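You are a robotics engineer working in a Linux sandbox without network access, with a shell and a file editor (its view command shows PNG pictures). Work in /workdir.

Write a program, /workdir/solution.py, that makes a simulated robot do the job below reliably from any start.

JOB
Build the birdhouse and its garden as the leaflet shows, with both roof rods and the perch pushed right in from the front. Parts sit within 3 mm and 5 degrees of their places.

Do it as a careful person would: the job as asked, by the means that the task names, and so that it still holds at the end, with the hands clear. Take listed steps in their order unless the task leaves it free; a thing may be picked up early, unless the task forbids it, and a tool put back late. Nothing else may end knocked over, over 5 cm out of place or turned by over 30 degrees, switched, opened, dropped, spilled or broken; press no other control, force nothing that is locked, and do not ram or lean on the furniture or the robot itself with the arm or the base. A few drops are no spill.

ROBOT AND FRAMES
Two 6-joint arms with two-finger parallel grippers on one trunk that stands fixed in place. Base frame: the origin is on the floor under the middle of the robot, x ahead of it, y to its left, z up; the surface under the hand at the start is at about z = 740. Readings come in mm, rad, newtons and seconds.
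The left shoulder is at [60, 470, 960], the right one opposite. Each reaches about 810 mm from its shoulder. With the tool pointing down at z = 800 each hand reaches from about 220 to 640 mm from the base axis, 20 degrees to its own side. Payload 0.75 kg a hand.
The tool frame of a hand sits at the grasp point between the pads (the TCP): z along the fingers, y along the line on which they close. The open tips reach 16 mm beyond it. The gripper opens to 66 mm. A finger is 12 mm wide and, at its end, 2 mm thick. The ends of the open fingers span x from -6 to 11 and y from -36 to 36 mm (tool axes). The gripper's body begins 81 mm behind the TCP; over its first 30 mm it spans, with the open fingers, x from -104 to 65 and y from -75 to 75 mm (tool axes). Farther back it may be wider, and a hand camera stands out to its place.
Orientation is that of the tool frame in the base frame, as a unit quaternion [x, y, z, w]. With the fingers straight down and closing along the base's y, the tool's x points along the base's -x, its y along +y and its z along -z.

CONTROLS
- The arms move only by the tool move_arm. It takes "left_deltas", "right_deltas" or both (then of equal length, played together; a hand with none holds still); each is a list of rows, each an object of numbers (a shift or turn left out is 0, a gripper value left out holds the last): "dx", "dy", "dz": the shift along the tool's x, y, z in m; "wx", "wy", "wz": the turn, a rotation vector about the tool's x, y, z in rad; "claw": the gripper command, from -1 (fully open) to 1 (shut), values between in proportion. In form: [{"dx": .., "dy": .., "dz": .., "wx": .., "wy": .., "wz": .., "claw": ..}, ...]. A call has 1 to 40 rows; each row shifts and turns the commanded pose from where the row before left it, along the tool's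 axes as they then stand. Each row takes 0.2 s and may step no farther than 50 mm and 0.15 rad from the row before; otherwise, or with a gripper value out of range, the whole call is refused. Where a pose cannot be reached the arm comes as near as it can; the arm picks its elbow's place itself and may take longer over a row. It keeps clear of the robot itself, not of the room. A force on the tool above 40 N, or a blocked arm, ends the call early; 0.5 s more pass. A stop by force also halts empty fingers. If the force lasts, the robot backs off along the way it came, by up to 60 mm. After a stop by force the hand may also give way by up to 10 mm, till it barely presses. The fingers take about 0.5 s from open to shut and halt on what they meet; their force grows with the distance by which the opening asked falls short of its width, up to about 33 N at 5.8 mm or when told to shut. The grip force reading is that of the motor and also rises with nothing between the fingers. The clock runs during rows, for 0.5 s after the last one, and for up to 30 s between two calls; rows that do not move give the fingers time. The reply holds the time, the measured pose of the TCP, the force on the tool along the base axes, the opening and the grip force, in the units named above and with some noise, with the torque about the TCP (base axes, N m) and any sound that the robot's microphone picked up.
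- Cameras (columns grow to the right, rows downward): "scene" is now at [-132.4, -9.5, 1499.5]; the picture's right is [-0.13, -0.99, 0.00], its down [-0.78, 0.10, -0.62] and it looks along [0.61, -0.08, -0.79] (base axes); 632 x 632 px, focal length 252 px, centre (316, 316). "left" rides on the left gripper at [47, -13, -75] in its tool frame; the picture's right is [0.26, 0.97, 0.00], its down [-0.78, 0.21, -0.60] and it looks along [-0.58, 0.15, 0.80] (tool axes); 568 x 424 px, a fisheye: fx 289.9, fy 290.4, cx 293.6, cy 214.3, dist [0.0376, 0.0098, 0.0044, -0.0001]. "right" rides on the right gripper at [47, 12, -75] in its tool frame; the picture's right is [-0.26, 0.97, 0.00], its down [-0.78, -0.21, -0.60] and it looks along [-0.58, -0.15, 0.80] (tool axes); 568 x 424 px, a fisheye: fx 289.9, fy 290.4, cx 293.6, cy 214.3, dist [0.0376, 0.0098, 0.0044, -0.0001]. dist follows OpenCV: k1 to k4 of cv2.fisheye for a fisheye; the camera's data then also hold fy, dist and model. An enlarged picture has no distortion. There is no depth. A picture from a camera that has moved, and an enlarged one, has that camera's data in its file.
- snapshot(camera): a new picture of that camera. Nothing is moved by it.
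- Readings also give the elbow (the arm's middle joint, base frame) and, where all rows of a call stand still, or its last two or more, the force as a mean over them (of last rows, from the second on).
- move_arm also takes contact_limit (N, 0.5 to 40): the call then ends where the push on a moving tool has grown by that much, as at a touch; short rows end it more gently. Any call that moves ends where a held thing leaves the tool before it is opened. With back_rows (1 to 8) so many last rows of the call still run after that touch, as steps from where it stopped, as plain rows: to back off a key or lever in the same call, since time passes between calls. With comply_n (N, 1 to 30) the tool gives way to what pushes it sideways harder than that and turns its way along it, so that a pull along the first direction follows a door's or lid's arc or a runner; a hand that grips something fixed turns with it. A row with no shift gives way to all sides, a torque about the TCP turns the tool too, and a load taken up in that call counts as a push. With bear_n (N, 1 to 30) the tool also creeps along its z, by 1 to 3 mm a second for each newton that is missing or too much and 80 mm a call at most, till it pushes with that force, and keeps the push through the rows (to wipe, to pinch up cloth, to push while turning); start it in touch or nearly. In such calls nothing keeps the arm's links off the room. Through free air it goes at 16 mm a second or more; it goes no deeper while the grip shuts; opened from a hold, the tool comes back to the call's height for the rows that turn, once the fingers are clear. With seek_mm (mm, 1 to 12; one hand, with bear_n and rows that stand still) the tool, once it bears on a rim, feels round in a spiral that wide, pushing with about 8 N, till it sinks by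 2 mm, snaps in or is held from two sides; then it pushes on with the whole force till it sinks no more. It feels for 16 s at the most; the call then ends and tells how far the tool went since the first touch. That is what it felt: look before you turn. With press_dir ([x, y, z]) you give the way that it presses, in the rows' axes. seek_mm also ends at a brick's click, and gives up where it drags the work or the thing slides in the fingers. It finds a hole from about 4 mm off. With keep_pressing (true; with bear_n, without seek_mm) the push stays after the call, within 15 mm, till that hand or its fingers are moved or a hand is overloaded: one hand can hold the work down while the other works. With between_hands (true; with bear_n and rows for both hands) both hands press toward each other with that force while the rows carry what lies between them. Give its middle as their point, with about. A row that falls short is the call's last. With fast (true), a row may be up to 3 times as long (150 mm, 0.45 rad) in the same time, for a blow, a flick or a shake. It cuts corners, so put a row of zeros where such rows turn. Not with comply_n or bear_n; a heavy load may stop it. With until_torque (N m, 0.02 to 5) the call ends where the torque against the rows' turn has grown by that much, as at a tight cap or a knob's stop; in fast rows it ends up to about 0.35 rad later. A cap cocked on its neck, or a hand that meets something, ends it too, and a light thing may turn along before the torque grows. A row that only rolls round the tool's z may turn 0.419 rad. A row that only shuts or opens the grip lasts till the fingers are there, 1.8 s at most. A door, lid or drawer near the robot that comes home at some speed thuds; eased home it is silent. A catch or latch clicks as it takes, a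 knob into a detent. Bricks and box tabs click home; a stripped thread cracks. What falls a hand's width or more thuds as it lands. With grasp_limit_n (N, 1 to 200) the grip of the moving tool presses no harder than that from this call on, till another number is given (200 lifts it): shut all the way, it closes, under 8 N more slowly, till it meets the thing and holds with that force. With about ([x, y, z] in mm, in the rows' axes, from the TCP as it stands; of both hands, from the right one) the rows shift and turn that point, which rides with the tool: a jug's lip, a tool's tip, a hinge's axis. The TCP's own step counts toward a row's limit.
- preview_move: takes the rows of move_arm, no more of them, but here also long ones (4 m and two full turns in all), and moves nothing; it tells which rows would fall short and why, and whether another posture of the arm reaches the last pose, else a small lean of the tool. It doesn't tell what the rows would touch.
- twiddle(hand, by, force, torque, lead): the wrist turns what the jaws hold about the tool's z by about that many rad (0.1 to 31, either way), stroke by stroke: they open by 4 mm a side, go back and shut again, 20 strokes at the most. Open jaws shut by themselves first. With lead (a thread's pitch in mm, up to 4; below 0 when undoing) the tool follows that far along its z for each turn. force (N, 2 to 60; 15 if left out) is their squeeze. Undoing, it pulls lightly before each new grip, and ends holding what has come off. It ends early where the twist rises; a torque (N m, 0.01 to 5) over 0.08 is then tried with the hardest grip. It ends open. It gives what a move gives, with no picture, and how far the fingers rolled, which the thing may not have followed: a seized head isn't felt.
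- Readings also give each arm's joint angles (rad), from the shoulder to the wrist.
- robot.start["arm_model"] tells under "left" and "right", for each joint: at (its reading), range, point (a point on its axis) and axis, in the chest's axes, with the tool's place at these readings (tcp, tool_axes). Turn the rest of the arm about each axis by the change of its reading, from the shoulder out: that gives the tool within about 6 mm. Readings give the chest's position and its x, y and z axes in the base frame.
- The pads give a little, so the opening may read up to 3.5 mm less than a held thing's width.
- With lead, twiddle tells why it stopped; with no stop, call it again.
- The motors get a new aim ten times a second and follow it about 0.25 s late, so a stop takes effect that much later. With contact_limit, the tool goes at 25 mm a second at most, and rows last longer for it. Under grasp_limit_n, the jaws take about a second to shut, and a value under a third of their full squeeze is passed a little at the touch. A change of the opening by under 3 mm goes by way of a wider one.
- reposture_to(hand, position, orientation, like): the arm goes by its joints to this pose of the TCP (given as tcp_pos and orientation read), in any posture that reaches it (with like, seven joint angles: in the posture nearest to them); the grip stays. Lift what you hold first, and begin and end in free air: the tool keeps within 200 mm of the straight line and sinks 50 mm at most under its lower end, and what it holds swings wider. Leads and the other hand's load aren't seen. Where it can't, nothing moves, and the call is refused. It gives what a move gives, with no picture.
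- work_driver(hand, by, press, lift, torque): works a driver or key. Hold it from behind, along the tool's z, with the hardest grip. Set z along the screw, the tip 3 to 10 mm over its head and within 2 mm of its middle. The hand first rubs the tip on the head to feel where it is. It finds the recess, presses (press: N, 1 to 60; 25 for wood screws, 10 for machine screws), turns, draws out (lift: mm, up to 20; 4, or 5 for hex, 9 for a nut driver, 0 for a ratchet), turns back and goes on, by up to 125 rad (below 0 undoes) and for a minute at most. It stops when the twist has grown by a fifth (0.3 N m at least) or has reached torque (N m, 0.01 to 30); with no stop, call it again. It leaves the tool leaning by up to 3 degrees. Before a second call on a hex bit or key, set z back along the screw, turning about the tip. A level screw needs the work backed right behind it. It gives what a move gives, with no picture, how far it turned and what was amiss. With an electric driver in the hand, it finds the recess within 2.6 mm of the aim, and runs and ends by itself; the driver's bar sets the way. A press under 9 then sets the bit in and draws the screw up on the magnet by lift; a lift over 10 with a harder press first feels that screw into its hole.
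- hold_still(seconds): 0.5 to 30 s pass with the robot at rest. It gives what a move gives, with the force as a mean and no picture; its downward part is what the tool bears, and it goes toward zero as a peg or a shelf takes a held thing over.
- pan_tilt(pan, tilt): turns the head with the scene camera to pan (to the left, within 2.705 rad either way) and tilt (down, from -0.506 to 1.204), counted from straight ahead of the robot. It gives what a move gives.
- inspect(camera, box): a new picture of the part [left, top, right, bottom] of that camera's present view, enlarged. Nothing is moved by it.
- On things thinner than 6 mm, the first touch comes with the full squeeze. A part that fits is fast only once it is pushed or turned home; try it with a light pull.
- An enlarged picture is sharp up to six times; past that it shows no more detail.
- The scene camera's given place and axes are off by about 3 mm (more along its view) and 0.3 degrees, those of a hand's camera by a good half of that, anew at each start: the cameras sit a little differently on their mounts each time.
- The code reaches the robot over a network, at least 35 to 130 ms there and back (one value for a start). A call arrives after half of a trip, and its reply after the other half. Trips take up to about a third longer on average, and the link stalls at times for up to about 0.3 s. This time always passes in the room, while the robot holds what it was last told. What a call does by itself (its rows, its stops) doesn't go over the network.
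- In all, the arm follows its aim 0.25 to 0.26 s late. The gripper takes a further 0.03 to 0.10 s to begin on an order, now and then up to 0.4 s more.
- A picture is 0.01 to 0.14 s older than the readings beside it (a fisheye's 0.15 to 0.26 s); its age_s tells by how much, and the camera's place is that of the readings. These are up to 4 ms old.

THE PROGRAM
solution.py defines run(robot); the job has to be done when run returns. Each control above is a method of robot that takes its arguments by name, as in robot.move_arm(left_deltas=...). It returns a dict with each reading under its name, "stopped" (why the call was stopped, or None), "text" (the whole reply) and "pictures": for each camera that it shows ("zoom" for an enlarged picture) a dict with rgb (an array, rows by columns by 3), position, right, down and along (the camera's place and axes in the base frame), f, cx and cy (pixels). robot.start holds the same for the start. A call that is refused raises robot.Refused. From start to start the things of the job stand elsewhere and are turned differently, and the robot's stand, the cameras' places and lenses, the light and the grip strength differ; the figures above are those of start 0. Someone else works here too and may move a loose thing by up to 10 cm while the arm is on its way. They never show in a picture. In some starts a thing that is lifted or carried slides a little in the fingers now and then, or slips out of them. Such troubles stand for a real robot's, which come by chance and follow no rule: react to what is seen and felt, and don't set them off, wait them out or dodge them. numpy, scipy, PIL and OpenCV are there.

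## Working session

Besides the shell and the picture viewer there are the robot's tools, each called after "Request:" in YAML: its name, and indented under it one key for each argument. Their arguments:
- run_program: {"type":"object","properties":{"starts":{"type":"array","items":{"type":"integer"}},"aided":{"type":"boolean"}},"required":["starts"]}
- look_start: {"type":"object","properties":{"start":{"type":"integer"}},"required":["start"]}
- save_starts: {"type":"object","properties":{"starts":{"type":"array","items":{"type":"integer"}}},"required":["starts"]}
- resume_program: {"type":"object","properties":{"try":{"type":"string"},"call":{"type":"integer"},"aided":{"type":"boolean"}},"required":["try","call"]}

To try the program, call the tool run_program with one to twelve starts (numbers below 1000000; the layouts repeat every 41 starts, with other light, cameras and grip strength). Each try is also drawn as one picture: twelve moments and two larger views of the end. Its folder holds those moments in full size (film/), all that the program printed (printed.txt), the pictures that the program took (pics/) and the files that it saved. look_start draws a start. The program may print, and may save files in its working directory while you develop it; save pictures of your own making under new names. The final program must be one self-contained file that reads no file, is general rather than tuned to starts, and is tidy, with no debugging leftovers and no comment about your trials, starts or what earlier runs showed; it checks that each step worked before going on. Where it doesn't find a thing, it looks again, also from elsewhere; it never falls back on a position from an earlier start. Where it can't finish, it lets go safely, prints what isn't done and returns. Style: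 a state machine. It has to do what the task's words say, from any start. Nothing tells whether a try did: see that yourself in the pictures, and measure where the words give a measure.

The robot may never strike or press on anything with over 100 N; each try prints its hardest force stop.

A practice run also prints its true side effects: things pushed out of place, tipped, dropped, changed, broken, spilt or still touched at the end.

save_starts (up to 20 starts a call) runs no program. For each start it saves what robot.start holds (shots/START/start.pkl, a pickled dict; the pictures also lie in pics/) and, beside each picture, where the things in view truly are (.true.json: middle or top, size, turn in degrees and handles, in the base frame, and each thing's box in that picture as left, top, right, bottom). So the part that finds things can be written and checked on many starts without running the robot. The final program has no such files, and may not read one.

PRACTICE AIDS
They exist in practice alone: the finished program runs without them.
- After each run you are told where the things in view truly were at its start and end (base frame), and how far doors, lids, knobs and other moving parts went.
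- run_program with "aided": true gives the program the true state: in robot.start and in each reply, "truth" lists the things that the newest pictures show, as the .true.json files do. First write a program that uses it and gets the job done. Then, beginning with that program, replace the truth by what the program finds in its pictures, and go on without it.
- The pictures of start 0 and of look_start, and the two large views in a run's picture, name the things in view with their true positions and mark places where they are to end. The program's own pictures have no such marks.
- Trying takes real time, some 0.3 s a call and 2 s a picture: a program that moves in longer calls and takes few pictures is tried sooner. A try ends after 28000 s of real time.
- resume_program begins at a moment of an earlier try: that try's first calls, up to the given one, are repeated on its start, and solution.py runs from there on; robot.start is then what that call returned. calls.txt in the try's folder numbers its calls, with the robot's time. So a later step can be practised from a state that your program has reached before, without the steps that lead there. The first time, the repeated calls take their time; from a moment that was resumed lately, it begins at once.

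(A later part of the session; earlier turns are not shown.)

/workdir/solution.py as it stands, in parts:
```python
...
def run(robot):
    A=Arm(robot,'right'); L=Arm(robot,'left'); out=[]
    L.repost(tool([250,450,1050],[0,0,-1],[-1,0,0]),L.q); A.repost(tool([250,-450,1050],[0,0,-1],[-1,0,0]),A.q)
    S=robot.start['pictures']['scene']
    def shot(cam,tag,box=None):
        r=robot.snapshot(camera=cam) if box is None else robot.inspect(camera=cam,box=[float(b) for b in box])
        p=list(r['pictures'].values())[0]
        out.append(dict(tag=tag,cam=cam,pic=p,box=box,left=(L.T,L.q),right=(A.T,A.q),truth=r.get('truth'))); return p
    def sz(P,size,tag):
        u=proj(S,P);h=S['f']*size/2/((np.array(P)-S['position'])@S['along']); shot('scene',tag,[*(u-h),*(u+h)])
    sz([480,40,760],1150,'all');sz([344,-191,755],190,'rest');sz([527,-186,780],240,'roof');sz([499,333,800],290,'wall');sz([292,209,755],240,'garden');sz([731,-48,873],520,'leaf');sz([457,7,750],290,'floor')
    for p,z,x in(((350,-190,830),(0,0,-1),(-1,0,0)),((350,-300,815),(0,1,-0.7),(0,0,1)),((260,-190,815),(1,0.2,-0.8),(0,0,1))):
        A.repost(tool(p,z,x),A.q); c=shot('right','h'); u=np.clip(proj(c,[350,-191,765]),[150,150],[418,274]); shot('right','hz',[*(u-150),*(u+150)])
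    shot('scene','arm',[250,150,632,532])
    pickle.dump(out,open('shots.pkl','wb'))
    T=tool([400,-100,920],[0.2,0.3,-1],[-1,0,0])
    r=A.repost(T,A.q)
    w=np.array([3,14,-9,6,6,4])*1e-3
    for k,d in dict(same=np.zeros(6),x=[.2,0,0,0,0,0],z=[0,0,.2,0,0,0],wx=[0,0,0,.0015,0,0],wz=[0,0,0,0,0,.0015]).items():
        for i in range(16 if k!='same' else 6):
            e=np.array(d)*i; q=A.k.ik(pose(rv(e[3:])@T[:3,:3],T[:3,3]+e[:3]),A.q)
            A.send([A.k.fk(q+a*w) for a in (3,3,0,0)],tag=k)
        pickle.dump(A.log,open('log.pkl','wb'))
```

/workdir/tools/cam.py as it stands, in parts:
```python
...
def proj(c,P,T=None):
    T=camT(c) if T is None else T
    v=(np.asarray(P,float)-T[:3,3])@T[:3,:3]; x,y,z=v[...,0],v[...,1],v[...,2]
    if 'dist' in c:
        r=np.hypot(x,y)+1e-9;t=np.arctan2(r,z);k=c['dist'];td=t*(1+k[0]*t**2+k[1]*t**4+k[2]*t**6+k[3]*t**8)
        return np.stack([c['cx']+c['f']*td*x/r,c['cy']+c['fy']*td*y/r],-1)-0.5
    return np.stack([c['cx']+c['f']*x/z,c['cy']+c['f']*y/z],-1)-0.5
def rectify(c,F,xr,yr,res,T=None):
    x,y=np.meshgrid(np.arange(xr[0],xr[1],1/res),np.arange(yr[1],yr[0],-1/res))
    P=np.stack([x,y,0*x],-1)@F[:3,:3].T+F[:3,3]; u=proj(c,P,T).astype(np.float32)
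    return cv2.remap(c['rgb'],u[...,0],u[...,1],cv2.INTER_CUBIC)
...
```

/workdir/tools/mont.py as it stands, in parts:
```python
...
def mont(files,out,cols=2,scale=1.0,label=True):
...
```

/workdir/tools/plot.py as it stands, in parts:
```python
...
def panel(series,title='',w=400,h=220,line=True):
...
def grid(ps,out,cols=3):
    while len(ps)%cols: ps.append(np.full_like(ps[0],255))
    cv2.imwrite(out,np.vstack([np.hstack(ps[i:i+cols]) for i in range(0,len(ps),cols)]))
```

View /workdir/v/a.png

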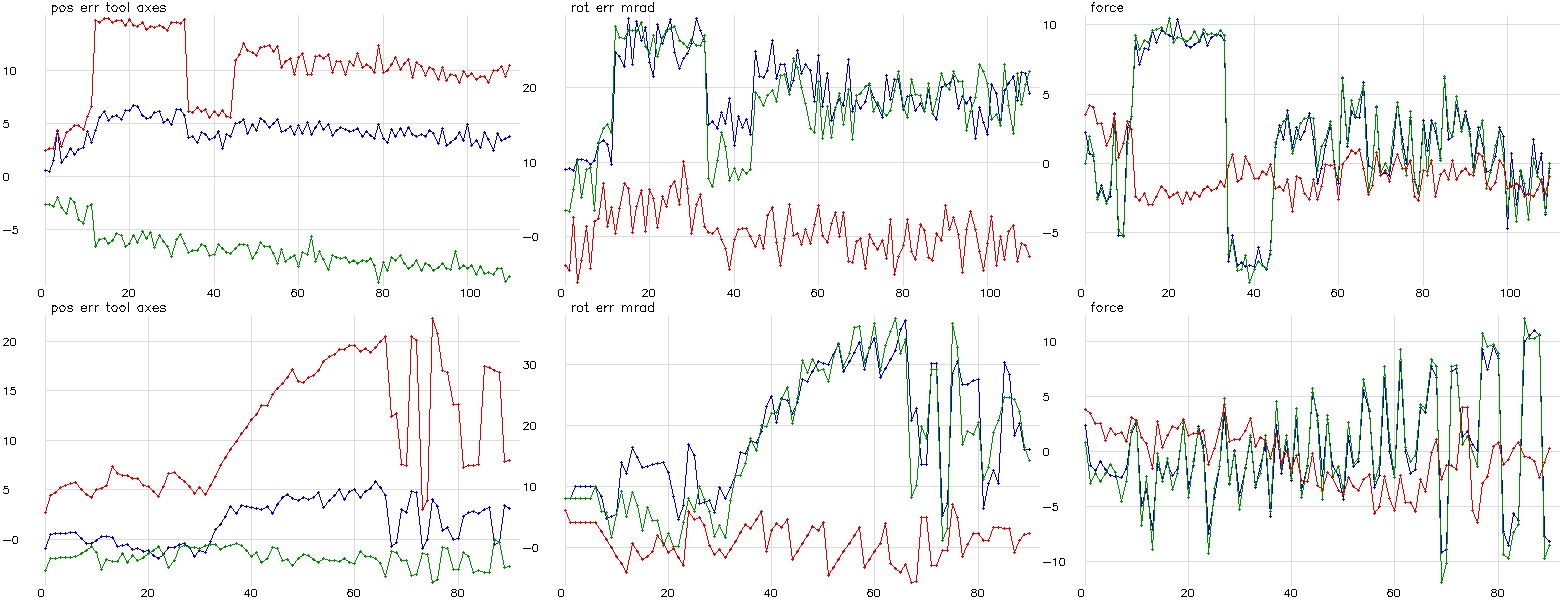

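View /workdir/v/b.png

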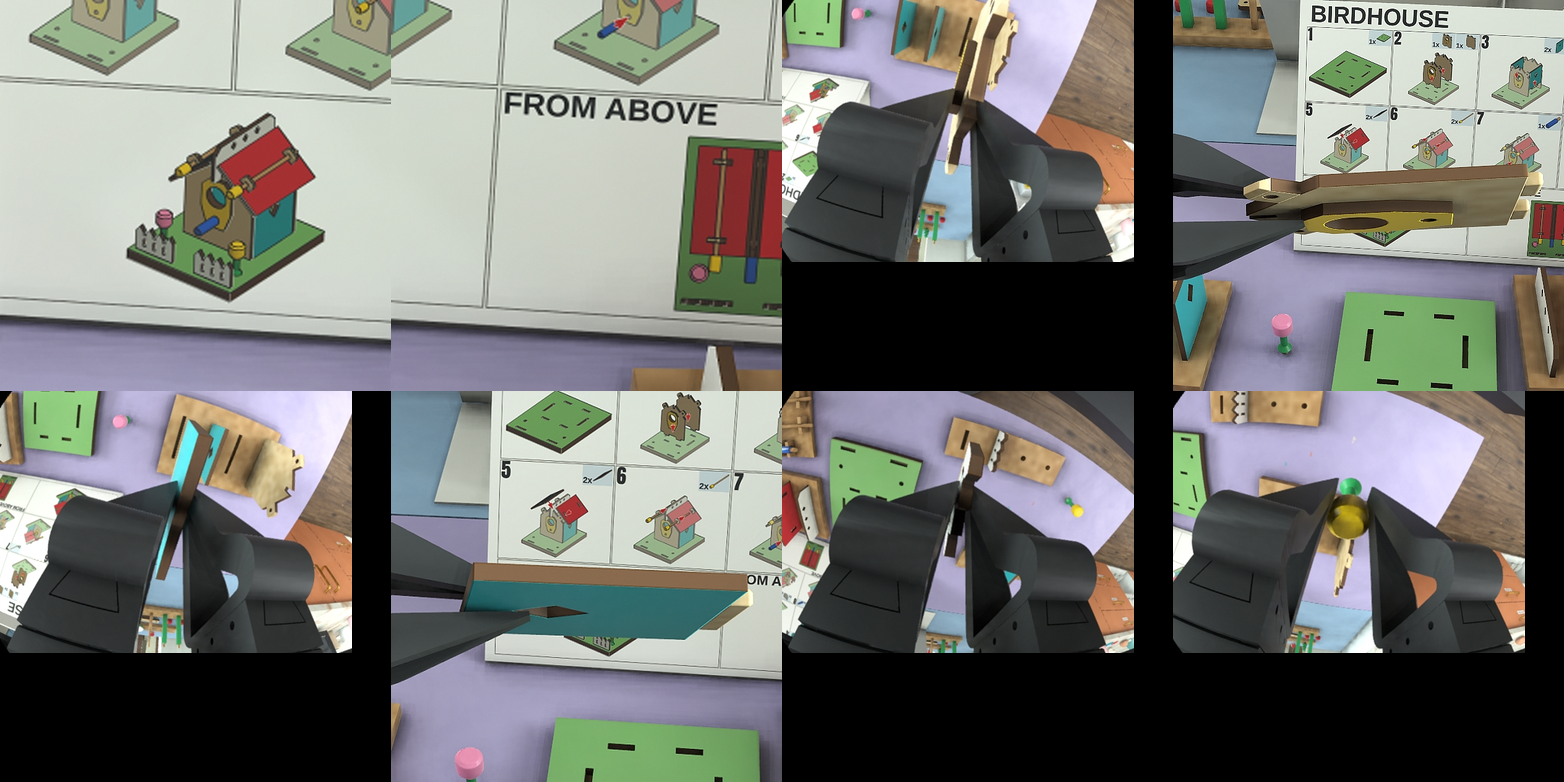

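```bash
cd /workdir; rm v/*.png; sed -i 's/((260,-190,815),(1,0.2,-0.8),(0,0,1))/((370,-190,830),(0,0,-1),(0,1,0))/' solution.py
```

```text
(no output)
```

Request:
run_program:
  starts: [6]
  aided: true

```text
start 6: the program ran to its end; ended at 108 s after 90 calls; force stops 0; side effects: none; picture: runs/011_start6/film.png
truly, at the start (base frame, mm): birdhouse floor middle [457.0, 7.0, 749.0], turned -91.0 degrees; plain gable middle [501.0, 414.0, 818.0], turned -1.0 degrees; entrance gable middle [500.0, 357.0, 818.0], turned -1.0 degrees; side wall middle [498.0, 306.0, 796.0], turned -1.0 degrees; roof panel middle [528.0, -186.0, 787.0], turned 178.0 degrees; side wall middle [497.0, 252.0, 796.0], turned -1.0 degrees; roof panel middle [531.0, -240.0, 787.0], turned 178.0 degrees; ridge board middle [525.0, -133.0, 771.0], turned 3.0 degrees; picket fence middle [294.0, 184.0, 770.0], turned 5.0 degrees; wooden tulip middle [485.0, 151.0, 767.0], turned -179.0 degrees; picket fence middle [299.0, 135.0, 770.0], turned 5.0 degrees; wooden tulip middle [324.0, 384.0, 767.0], turned 61.0 degrees; roof rod middle [344.0, -187.0, 765.0], turned 9.0 degrees; roof rod middle [299.0, -194.0, 765.0], turned 9.0 degrees; perch middle [388.0, -181.0, 765.0], turned 9.0 degrees; garden holder middle [292.0, 209.0, 747.0], turned -85.0 degrees
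truly, at the end (base frame, mm): birdhouse floor middle [457.0, 7.0, 749.0], turned -91.0 degrees; plain gable middle [501.0, 414.0, 818.0], turned -1.0 degrees; entrance gable middle [500.0, 357.0, 818.0], turned -1.0 degrees; side wall middle [498.0, 306.0, 796.0], turned -1.0 degrees; roof panel middle [528.0, -186.0, 787.0], turned 178.0 degrees; side wall middle [497.0, 252.0, 796.0], turned -1.0 degrees; roof panel middle [531.0, -240.0, 787.0], turned 178.0 degrees; ridge board middle [525.0, -133.0, 771.0], turned 3.0 degrees; picket fence middle [294.0, 184.0, 770.0], turned 5.0 degrees; wooden tulip middle [485.0, 151.0, 767.0], turned -179.0 degrees; picket fence middle [299.0, 135.0, 770.0], turned 5.0 degrees; wooden tulip middle [324.0, 384.0, 767.0], turned 61.0 degrees; roof rod middle [344.0, -187.0, 765.0], turned 9.0 degrees; roof rod middle [299.0, -194.0, 765.0], turned 9.0 degrees; perch middle [388.0, -181.0, 765.0], turned 9.0 degrees; rod rest middle [344.0, -191.0, 754.0], turned 9.0 degrees
```

```bash
cd /workdir; python3 - <<'EOF'
import sys; sys.path.insert(0,'tools')
from plot import *; from kin import *; import pickle; from mont import mont
L=pickle.load(open('runs/011_start6/log.pkl','rb'));L=[l for l in L if l['tag']!='repost']
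d=np.array([l['T'][:3,3]-L[0]['T'][:3,3] for l in L]);w=np.array([vr(l['T'][:3,:3]@L[0]['T'][:3,:3].T) for l in L])*1e3
grid([panel(list(d.T),'pos',600,300),panel(list(w.T),'rot',600,300)],'v/a.png',2)
S=pickle.load(open('runs/011_start6/shots.pkl','rb'))
print([t for s in S for t in s['truth'] if t['name'] in('leaflet',)][:1])
mont([S[i]['pic']['rgb'] for i in (0,1,5,8,10,12)],'v/b.png',3,0.75)
EOF
```

```text
[]
```

View /workdir/v/a.png

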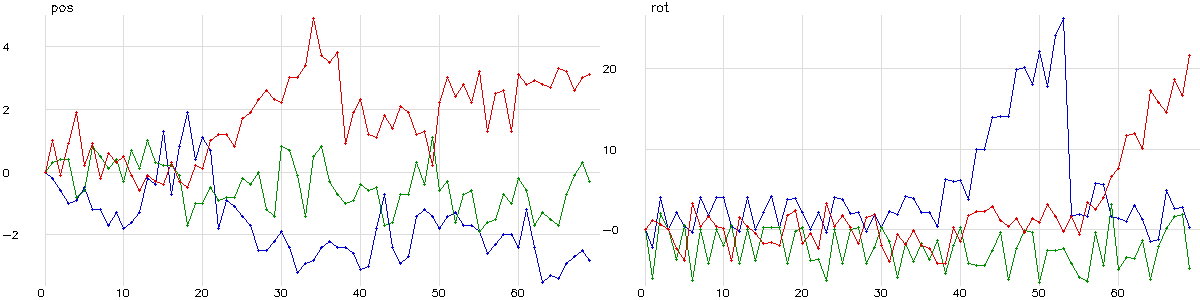

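View /workdir/v/b.png

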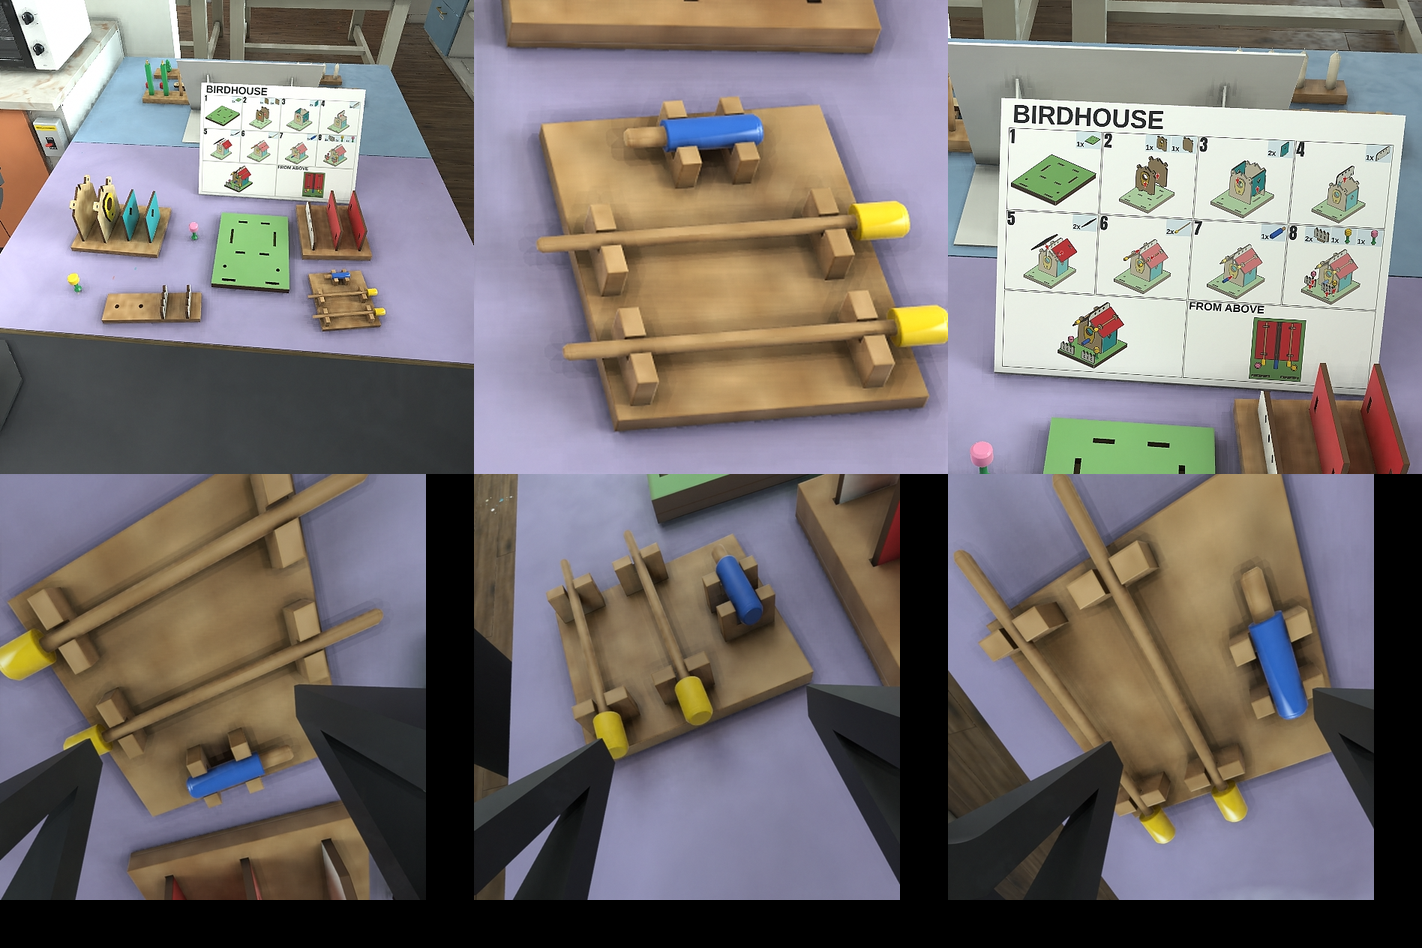

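```bash
cd /workdir
cat > src/a_geometry.py <<'EOF'
"""Builds the birdhouse kit and its garden with two soft arms.

Every thing on the table has a model whose edges are fitted to the scene and
hand pictures. The same fits calibrate the arms while they work. A state
machine takes each part through finding, picking, inserting and checking.
Lengths are in mm, angles in rad, and poses are 4 x 4 matrices.
"""
import itertools

import cv2
import numpy as np
from scipy import ndimage
from scipy.spatial.transform import Rotation

DEG = np.pi / 180
X, Y, Z = np.eye(3)
TABLE_Z = 740.0


# ---------------------------------------------------------------- geometry

def pose(position=(0, 0, 0), rotation=np.eye(3)):
    position, rotation = np.asarray(position, float), np.asarray(rotation, float)
    result = np.zeros(np.broadcast_shapes(position.shape[:-1], rotation.shape[:-2]) + (4, 4))
    result[..., :3, :3] = rotation
    result[..., :3, 3] = position
    result[..., 3, 3] = 1
    return result


def shift(x=0.0, y=0.0, z=0.0):
    return pose(np.stack(np.broadcast_arrays(x, y, z), -1))


def spin(vector):
    """Rotation matrices of rotation vectors."""
    vector = np.array(vector, float)
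    return Rotation.from_rotvec(vector.reshape(-1, 3)).as_matrix().reshape(vector.shape + (3,))


def turn(axis, angle):
    return pose(rotation=spin(np.multiply.outer(angle, axis)))


def inverse(frame):
    back = np.swapaxes(frame[..., :3, :3], -1, -2)
    return pose(-(back @ frame[..., :3, 3:])[..., 0], back)


def nudge(step):
    """The pose of a six-vector: a shift, then a rotation vector."""
    step = np.asarray(step, float)
    return pose(step[..., :3], spin(step[..., 3:]))


def step_of(frame):
    """The six-vector of a pose."""
    vector = Rotation.from_matrix(frame[..., :3, :3].reshape(-1, 3, 3)).as_rotvec()
    return np.concatenate([frame[..., :3, 3], vector.reshape(frame.shape[:-2] + (3,))], -1)


def carry(frame, points):
    """Points (n x 3) moved by one pose or by a stack of poses."""
    return np.asarray(points, float) @ np.swapaxes(frame[..., :3, :3], -1, -2) + frame[..., None, :3, 3]


def place_of(frame, point):
    return frame[..., :3, :3] @ np.asarray(point, float) + frame[..., :3, 3]


def norm(vector):
    return np.linalg.norm(vector, axis=-1)


def unit(vector):
    vector = np.asarray(vector, float)
    return vector / (norm(vector)[..., None] + 1e-12)


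def axes(z, x):
    """The rotation with this z axis and with its x axis nearest to x."""
    z = unit(z)
    y = unit(np.cross(z, x))
    return np.stack(np.broadcast_arrays(np.cross(y, z), y, z), -1)


def about(point, frame):
    """The motion `frame` carried out about a point."""
    return pose(point) @ frame @ pose(-np.asarray(point, float))


def adjoint(frame):
    """Turns a small step in the frame's axes into one in its parent's axes."""
    rotation = frame[:3, :3]
    result = np.zeros((6, 6))
    result[:3, :3] = result[3:, 3:] = rotation
    result[:3, 3:] = np.cross(frame[:3, 3], rotation.T).T
    return result


def doubt(millimetres, degrees, pivot=(0, 0, 0)):
    """The covariance of a pose that may shift, and turn about a pivot, by so much."""
    root = adjoint(pose(pivot)) * np.r_[np.ones(3) * millimetres, np.ones(3) * degrees * DEG]
    return root @ root.T


def flat_doubt(millimetres, degrees):
    return doubt((millimetres, millimetres, 0), (0, 0, degrees))


def root_of(covariance):
    """A thin matrix whose product with its transpose is the pose covariance."""
    scale = np.array([1, 1, 1, 100, 100, 100.0])
    values, vectors = np.linalg.eigh(covariance * np.outer(scale, scale))
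    keep = values > 1e-6
    return vectors[:, keep] * np.sqrt(values[keep]) / scale[:, None]


def between(start, end, millimetres, radians):
    """Poses on the straight way from start (left out) to end, in steps no longer than given."""
    step = step_of(inverse(start) @ end)
    count = int(max(norm(step[:3]) / millimetres, norm(step[3:]) / radians)) + 1
    return start @ nudge(np.outer(np.arange(1, count + 1) / count, step))


def heading(frame):
    return np.arctan2(frame[..., 1, 0], frame[..., 0, 0])


def wrap(angle):
    return (angle + np.pi) % (2 * np.pi) - np.pi
EOF
cat > src/b_shapes.py <<'EOF'
# ---------------------------------------------------------------- shapes

(NOTHING, ROBOT, CLOTH, LAWN, BURNT, BIRCH, OAK, TEAL, RED, WHITE,
 YELLOW, BLUE, PINK, LEAF, PRINT) = range(15)
UPRIGHT = pose(rotation=np.c_[X, Z, -Y])


def rectangle(x, y, width, height):
    return np.array([(-1, -1), (1, -1), (1, 1), (-1, 1)]) * (width / 2, height / 2) + (x, y)


def circle(x, y, radius, corners=16):
    angles = np.arange(corners) * 2 * np.pi / corners
    return np.c_[np.cos(angles), np.sin(angles)] * radius / np.cos(np.pi / corners) ** 0.6 + (x, y)


def diamond(x, y, width, height):
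    return np.array([(1, 0), (0, 1), (-1, 0), (0, -1)]) * (width / 2, height / 2) + (x, y)


def mirrored(half):
    """A whole outline from its right half, given from the bottom up."""
    half = np.array(half, float)
    return np.vstack([half, half[::-1] * (-1, 1)])


class Solid:
    """An anticlockwise outline with holes, drawn out along its frame's z, maybe to another outline."""

    FINE = 5

    def __init__(self, outline, low, high, face, rim=None, holes=(), frame=np.eye(4), top=None):
        outline = np.array(outline, float)
        top = outline if top is None else np.array(top, float)
        holes = [np.array(hole, float)[::-1] for hole in holes]
        self.loops = [[outline] + holes, [top] + holes]
        self.levels = (low, high)
        self.face, self.rim, self.frame = face, face if rim is None else rim, frame

    def rings(self):
        """Each loop's lower and upper corners in the shape's frame."""
        for pair in zip(*self.loops):
            yield [carry(self.frame, np.c_[loop, np.full(len(loop), z)]) for loop, z in zip(pair, self.levels)]

    def distance(self, points):
        """Signed distance, with the wider of the two outlines for both."""
        local = carry(inverse(self.frame), points)
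        loops = max(self.loops, key=lambda loops: np.ptp(loops[0], axis=0).prod())
        low, high = loops[0].min(0) - 2, loops[0].max(0) + 2
        fine = self.FINE if np.max(high - low) < 150 else 2
        inside = np.zeros(((high - low) * fine + 2).astype(int)[::-1], np.uint8)
        cv2.fillPoly(inside, [np.round((loop - low) * fine).astype(np.int32) for loop in loops], 1)
        field = (cv2.distanceTransform(1 - inside, cv2.DIST_L2, 5) - cv2.distanceTransform(inside, cv2.DIST_L2, 5))
        near = np.clip(local[:, :2], low, high)
        cell = np.round((near - low) * fine).astype(int)
        across = field[cell[:, 1], cell[:, 0]] / fine + norm(local[:, :2] - near)
        along = np.maximum(self.levels[0] - local[:, 2], local[:, 2] - self.levels[1])
        return np.where((across > 0) & (along > 0), np.hypot(across, along), np.maximum(across, along))


def block(x, y, z, colour, **more):
    """A box from three (low, high) ranges."""
    return Solid(rectangle(np.mean(x), np.mean(y), np.ptp(x), np.ptp(y)), *z, colour, **more)


def turned(profile, frame=np.eye(4)):
    """Solids of revolution from rows of (low z, its radius, high z, its radius, colour)."""
    return [Solid(circle(0, 0, r0), z0, z1, colour, frame=frame, top=circle(0, 0, r1))
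            for z0, r0, z1, r1, colour in profile]


def board(outline, colour, holes=()):
    """An upright 6 mm board with burnt edges."""
    return Solid(outline, -3, 3, colour, BURNT, holes, UPRIGHT)


def tab(x, width):
    return [Solid(rectangle(x, 0, width, 6), -7, 0, BIRCH),
            Solid(rectangle(x, 0, width - 2, 4), -8.5, -7, BIRCH, top=rectangle(x, 0, width, 6))]


def within(loops, points):
    """Which points of the plane lie inside the outline and outside its holes."""
    a = np.vstack(loops)
    b = np.vstack([np.roll(loop, -1, 0) for loop in loops])
    x, y = points[:, :1], points[:, 1:2]
    slope = (b[:, 0] - a[:, 0]) / (b[:, 1] - a[:, 1] + 1e-12)
    return (((a[:, 1] > y) != (b[:, 1] > y)) & (x < a[:, 0] + (y - a[:, 1]) * slope)).sum(1) % 2 == 1


class Shape:
    """A rigid set of solids with what seeing and planning need of it."""

    def __init__(self, solids, spacing=2.5):
        self.solids = solids
        quads, colours, edges = [], [], []
        for solid in solids:
            up = solid.frame[:3, 2]
            for low, high in solid.rings():
                low_next, high_next = np.roll(low, -1, 0), np.roll(high, -1, 0)
                out = unit(np.cross(high_next - low, high - low_next))
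                quads += list(np.stack([low, low_next, high_next, high], 1))
                colours += [solid.rim] * len(low)
                for i in range(len(low)):
                    edges += [(low[i], low_next[i], out[i], -up, solid.rim != solid.face),
                              (high[i], high_next[i], out[i], up, solid.rim != solid.face),
                              (low[i], high[i], out[i], out[i - 1], False)]
        self.quads, self.quad_colours = np.array(quads), np.array(colours)
        self.quad_normals = unit(np.cross(self.quads[:, 2] - self.quads[:, 0], self.quads[:, 3] - self.quads[:, 1]))
        self.low, self.high = self.quads.min((0, 1)), self.quads.max((0, 1))
        self.middle, self.radius = (self.low + self.high) / 2, norm(self.high - self.low) / 2
        self.corners = np.array(list(itertools.product(*zip(self.low, self.high))))
        start, end, first, second, contrast = (np.array(column) for column in zip(*edges))
        counts = np.maximum(np.round(norm(end - start) / spacing), 1).astype(int)
        which = np.repeat(np.arange(len(counts)), counts)
        share = np.concatenate([(np.arange(count) + 0.5) / count for count in counts])
        self.edge_points = start[which] + share[:, None] * (end - start)[which]
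        self.edge_steps = ((end - start) / counts[:, None])[which]
        self.edge_normals = np.stack([first, second], 1)[which]
        self.edge_contrast = contrast[which]
        self.field = self.patches = None

    def outline_points(self, spacing):
        """Points on the edges, about so far apart."""
        cells = np.floor(self.edge_points / spacing + 0.001)
        order = np.argsort(-norm((self.edge_points - self.middle) / (self.high - self.low)))
        return self.edge_points[order[np.unique(cells[order], axis=0, return_index=True)[1]]]

    def skin(self):
        """Evenly spread points of the surface: places, normals, colours and the area of each."""
        if self.patches is None:
            extent = self.high - self.low
            pitch = np.sqrt((extent * np.roll(extent, 1)).sum() / 260)
            found = []
            for axis, sign in itertools.product(range(3), (-1, 1)):
                area = np.prod(extent) / extent[axis]
                count = int(area / pitch ** 2) + 1
                share = np.insert(np.c_[(np.arange(count) + 0.5) / count, (np.arange(count) * 0.618034 + 0.3) % 1],
                                  axis, 0.5, axis=1)
                eye = self.middle + sign * 20000 * np.eye(3)[axis]
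                rays = unit(self.low + share * extent - eye)
                depth, colour = self.cast(eye, rays)
                hit = np.isfinite(depth)
                found.append((eye + rays[hit] * depth[hit, None], -rays[hit], colour[hit],
                              np.full(hit.sum(), area / count)))
            self.patches = [np.concatenate(column) for column in zip(*found)]
        return self.patches

    def cast(self, eye, rays):
        """Distance and colour of the first surface along each ray from one eye."""
        depth, colour = np.full(len(rays), np.inf), np.full(len(rays), NOTHING)
        first, second = (self.low - eye) / (rays + 1e-12), (self.high - eye) / (rays + 1e-12)
        near = np.nonzero(np.maximum(np.minimum(first, second).max(1), 0) <= np.maximum(first, second).min(1))[0]
        if not len(near):
            return depth, colour
        rays = rays[near]
        facing = ((self.quads[:, 0] - eye) * self.quad_normals).sum(1) < 0
        quads, normals = self.quads[facing] - eye, self.quad_normals[facing]
        sides = np.cross(quads, np.roll(quads, -1, 1))
        quad, ray = np.nonzero((sides.reshape(-1, 3) @ rays.T <= 0).reshape(len(quads), 4, len(rays)).all(1))
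        hits = [(ray, (quads[quad, 0] * normals[quad]).sum(1) / ((rays[ray] * normals[quad]).sum(1) - 1e-12),
                 self.quad_colours[facing][quad])]
        for solid in self.solids:
            start = (eye - solid.frame[:3, 3]) @ solid.frame[:3, :3]
            if not solid.levels[0] <= start[2] <= solid.levels[1]:
                side = int(start[2] > solid.levels[1])
                ways = rays @ solid.frame[:3, :3]
                reach = (solid.levels[side] - start[2]) / (ways[:, 2] + 1e-12)
                spots = start[:2] + ways[:, :2] * reach[:, None]
                outline = solid.loops[side][0]
                ray = np.nonzero((reach > 0) & (spots > outline.min(0)).all(1) & (spots < outline.max(0)).all(1))[0]
                if len(ray):
                    ray = ray[within(solid.loops[side], spots[ray])]
                    hits.append((ray, reach[ray], np.full(len(ray), solid.face)))
        ray, reach, paint = (np.concatenate(column) for column in zip(*hits))
        order = np.argsort(-reach)
        order = order[reach[order] > 0]
        depth[near[ray[order]]], colour[near[ray[order]]] = reach[order], paint[order]
        return depth, colour

    def distance(self, points):
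        """Signed distance of points; only roughly where it is over 12 mm."""
        if self.field is None:
            pitch = max(1.0, self.radius / 60)
            grid = np.meshgrid(*[np.arange(a - 14, b + 14 + pitch, pitch) for a, b in zip(self.low, self.high)],
                               indexing="ij")
            nodes = np.stack(grid, -1).reshape(-1, 3)
            values = np.min([solid.distance(nodes) for solid in self.solids], 0)
            self.field = (pitch, values.reshape(grid[0].shape).astype(np.float32))
        pitch, values = self.field
        result = norm(np.maximum(np.abs(points - self.middle) - (self.high - self.low) / 2, 0))
        near = result < 12
        result[near] = ndimage.map_coordinates(values, ((points[near] - self.low + 14) / pitch).T, order=1)
        return result


class Body:
    """A rigid thing: its pose within its parent and the covariance of that pose."""

    def __init__(self, name, shape=None, parent=None, local=None):
        self.name, self.shape, self.parent, self.local = name, shape, parent, local
        self.covariance = np.zeros((6, 6))
        self.seen = self.match = 0.0

    @property
    def pose(self):
        return self.local if self.parent is None else self.parent.pose @ self.local

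    @property
    def known(self):
        return all(link.local is not None for link in self.chain())

    @property
    def middle(self):
        return place_of(self.pose, self.shape.middle)

    def chain(self):
        return [self] + ([] if self.parent is None else self.parent.chain())

    def attach(self, parent):
        self.local, self.parent = (self.pose if parent is None else inverse(parent.pose) @ self.pose), parent


# ---------------------------------------------------------------- the kit

PITCH = 40 * DEG
APEX = 92 + 55 * np.tan(PITCH)
FRONT_Y, BACK_Y, HOUSE_Y = -17.0, 77.0, 30.0
FLOOR_THICKNESS = 18.0
EYE_HEIGHT = 9.7


def slope(side):
    """The frame at the foot of a gable's lug: z out of the roof, y to the back."""
    return shift(z=APEX) @ turn(Y, side * PITCH) @ shift(x=side * 47)


def gable_shape(entrance):
    holes = [circle(0, 80, 16, 28), circle(0, 44, 4.15)] if entrance else []
    solids = [board(mirrored([(55, 0), (55, 92), (4.2, 134.6), (3.3, 120)]), BIRCH, holes)]
    for side in (-1, 1):
        solids += tab(28 * side, 22)
        solids.append(Solid(rectangle(0, 8, 20, 16), -3, 3, BIRCH, holes=[circle(0, EYE_HEIGHT, 3.55)],
                            frame=slope(side) @ UPRIGHT))
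        solids.append(Solid(circle(0, EYE_HEIGHT, 4, 6), -2.98, 2.98, BURNT, holes=[circle(0, EYE_HEIGHT, 3.5)],
                            frame=slope(side) @ UPRIGHT))
        solids.append(Solid(rectangle(0, 0, 20, 6), 16, 20, BIRCH, frame=slope(side), top=rectangle(0, 0, 14, 3)))
    if entrance:
        solids.append(Solid(mirrored([(14, 32), (24, 60), (24, 94), (12, 106)]), 3, 9, YELLOW, BURNT, holes, UPRIGHT))
    return Shape(solids)


def fence_shape():
    half = [(30, 0), (30, 30), (24, 38), (18, 30), (18, 26), (14, 26), (14, 30), (8, 38), (2, 30), (2, 26)]
    return Shape([board(mirrored(half), WHITE, [rectangle(x, 14, 4, 12) for x in (-16, 0, 16)])] + tab(0, 30), 2)


def floor_shape():
    holes = []
    for side in (-1, 1):
        holes += [rectangle(28 * side, FRONT_Y, 22.3, 6.3), rectangle(28 * side, BACK_Y, 22.3, 6.3),
                  rectangle(52 * side, HOUSE_Y, 6.3, 44.3), rectangle(48 * side, -93, 30.3, 6.3),
                  circle(60 * side, -58, 4.15)]
    return Shape([Solid(rectangle(0, 0, 170, 210), -9, 0, LAWN, BURNT, holes),
                  Solid(rectangle(0, 0, 170, 210), -FLOOR_THICKNESS, -9, BURNT)], 3.5)


def rest_shape():
    solids = [block((-65, 65), (-60, 60), (0, 10), OAK)]
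    for x, y, gap in [(x, y, 3.5) for x in (-45, 0) for y in (-45, 45)] + [(45, -16, 7), (45, 8, 7)]:
        fork = mirrored([(gap + 8, 10), (gap + 8, 28), (gap, 28), (gap, 25.5 - gap)])
        solids.append(Solid(fork, -4, 4, OAK, frame=shift(x, y) @ UPRIGHT))
    return Shape(solids, 4)


def holder_shape(depth, width, height):
    return Shape([block((-depth / 2, depth / 2), (-width / 2, width / 2), (0, height), OAK)], 5)


def tulip_shape(colour):
    return Shape(turned([(-8, 3, -6.7, 4, BIRCH), (-6.7, 4, 0, 4, BIRCH), (0, 7.8, 6.3, 4, LEAF), (6.3, 4, 24, 4, LEAF),
                         (24, 6, 31, 11, colour), (31, 11, 43, 11, colour), (43, 11, 46, 8, colour)]), 1.5)


LYING = turn(X, -np.pi / 2)
SHAPES = {
    "floor": floor_shape(),
    "plain gable": gable_shape(False),
    "entrance gable": gable_shape(True),
    "wall": Shape([board(rectangle(0, 45.5, 87, 91), TEAL, [diamond(0, 60, 22, 28)])] + tab(0, 44)),
    "ridge": Shape([board(mirrored([(42.8, 0), (43.7, 12.3), (50.3, 12.3), (51.2, 0), (65, 0), (65, 42), (55, 52)]),
                          WHITE, [diamond(x, 42, 10.5, 12) for x in (-26, 0, 26)])]),
    "roof": Shape([board(rectangle(0, 0, 130, 84), RED, [rectangle(x, 0, 6.6, 20.8) for x in (-47, 47)])]),
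    "rod": Shape(turned([(-18, 7, 0, 7, YELLOW), (0, 3, 128, 3, OAK), (128, 3, 130, 1.8, OAK)], LYING), 2),
    "perch": Shape(turned([(-40, 6.5, 0, 6.5, BLUE), (0, 4, 14.5, 4, OAK), (14.5, 4, 16, 3, OAK)], LYING), 1.5),
    "fence": fence_shape(),
    "pink tulip": tulip_shape(PINK),
    "yellow tulip": tulip_shape(YELLOW),
    "wall holder": holder_shape(150, 210, 15),
    "roof holder": holder_shape(160, 160, 19),
    "garden holder": holder_shape(60, 200, 15),
    "rod rest": rest_shape(),
    "leaflet": Shape([block((0, 4), (-210, 210), (0, 297), PRINT, frame=turn(Y, 26 * DEG))], 10),
}
EOF
python3 - <<'EOF'
import sys; sys.path.insert(0,'/workdir/tools'); sys.path.insert(0,'/workdir/exp')
from outline import *
S=pickle.load(open('/workdir/runs/011_start6/shots.pkl','rb'))
c=S[5]['pic'];U=(np.array([(1002,99),(1405,115),(1370,394),(995,372)])-[948,0])/.75
def f(p):
    F=pose(rz(p[2])@ry(p[3]),[p[0],p[1],741]); P=np.array([(0,p[4]/2,p[5]),(0,-p[4]/2,p[5]),(0,-p[4]/2,0),(0,p[4]/2,0)])@F[:3,:3].T+F[:3,3]
    return (proj(c,P)-U).ravel()
r=least_squares(f,[660,-48,0,.4,420,297]);print(r.x,np.degrees(r.x[3]),r.fun)
print('table',back(S[0]['pic'],pose(None,[0,0,740]),np.array([(0,326),(473,366),(0,256),(75,147),(473,262),(422,158)])/.75))
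print('floor ref',back(S[6]['pic'],pose(None,[0,0,758]),[(316,316)]))
for i,cc,yaw,h in((2,(527,-186),3,759),(3,(499,333),-1,755),(4,(292,209),5,755),(1,(344,-191),9,750)):
    c=S[i]['pic'];im=rectify(c,pose(rz(np.radians(yaw)),[*cc,h]),(-130,130),(-130,130),2)
import json
for s in (0,6,13):
  T={}
  for cam in('scene','left','right'):
    for t in json.load(open(f'/workdir/shots/{s}/pics/000_{cam}.true.json'))['things']: T[t['name'],tuple(t['centre'])]=t
S6=pickle.load(open('/workdir/runs/006_start6/shots.pkl','rb'))
for s in S6:
    d={t['name']:t for t in s['truth']}
    if 'wall holder' in d: print(d['wall holder']['centre'],d['wall holder']['yaw'],d['plain gable']['centre']);break
EOF
```

```text
[638.62 -51.17  -0.01   0.47 416.56 301.77] 27.084117028248055 [-1.26 -0.81 -0.77  0.68  0.77  0.51  1.41 -0.4 ]
table [[ 229.57  511.24]
 [ 222.04 -426.47]
 [ 396.84  601.11]
 [ 818.97  580.14]
 [ 465.38 -516.38]
 [ 847.34 -505.4 ]]
floor ref [[452.76   8.49]]
[499.0, 333.0, 747.0] -91.0 [501.0, 414.0, 818.0]
```

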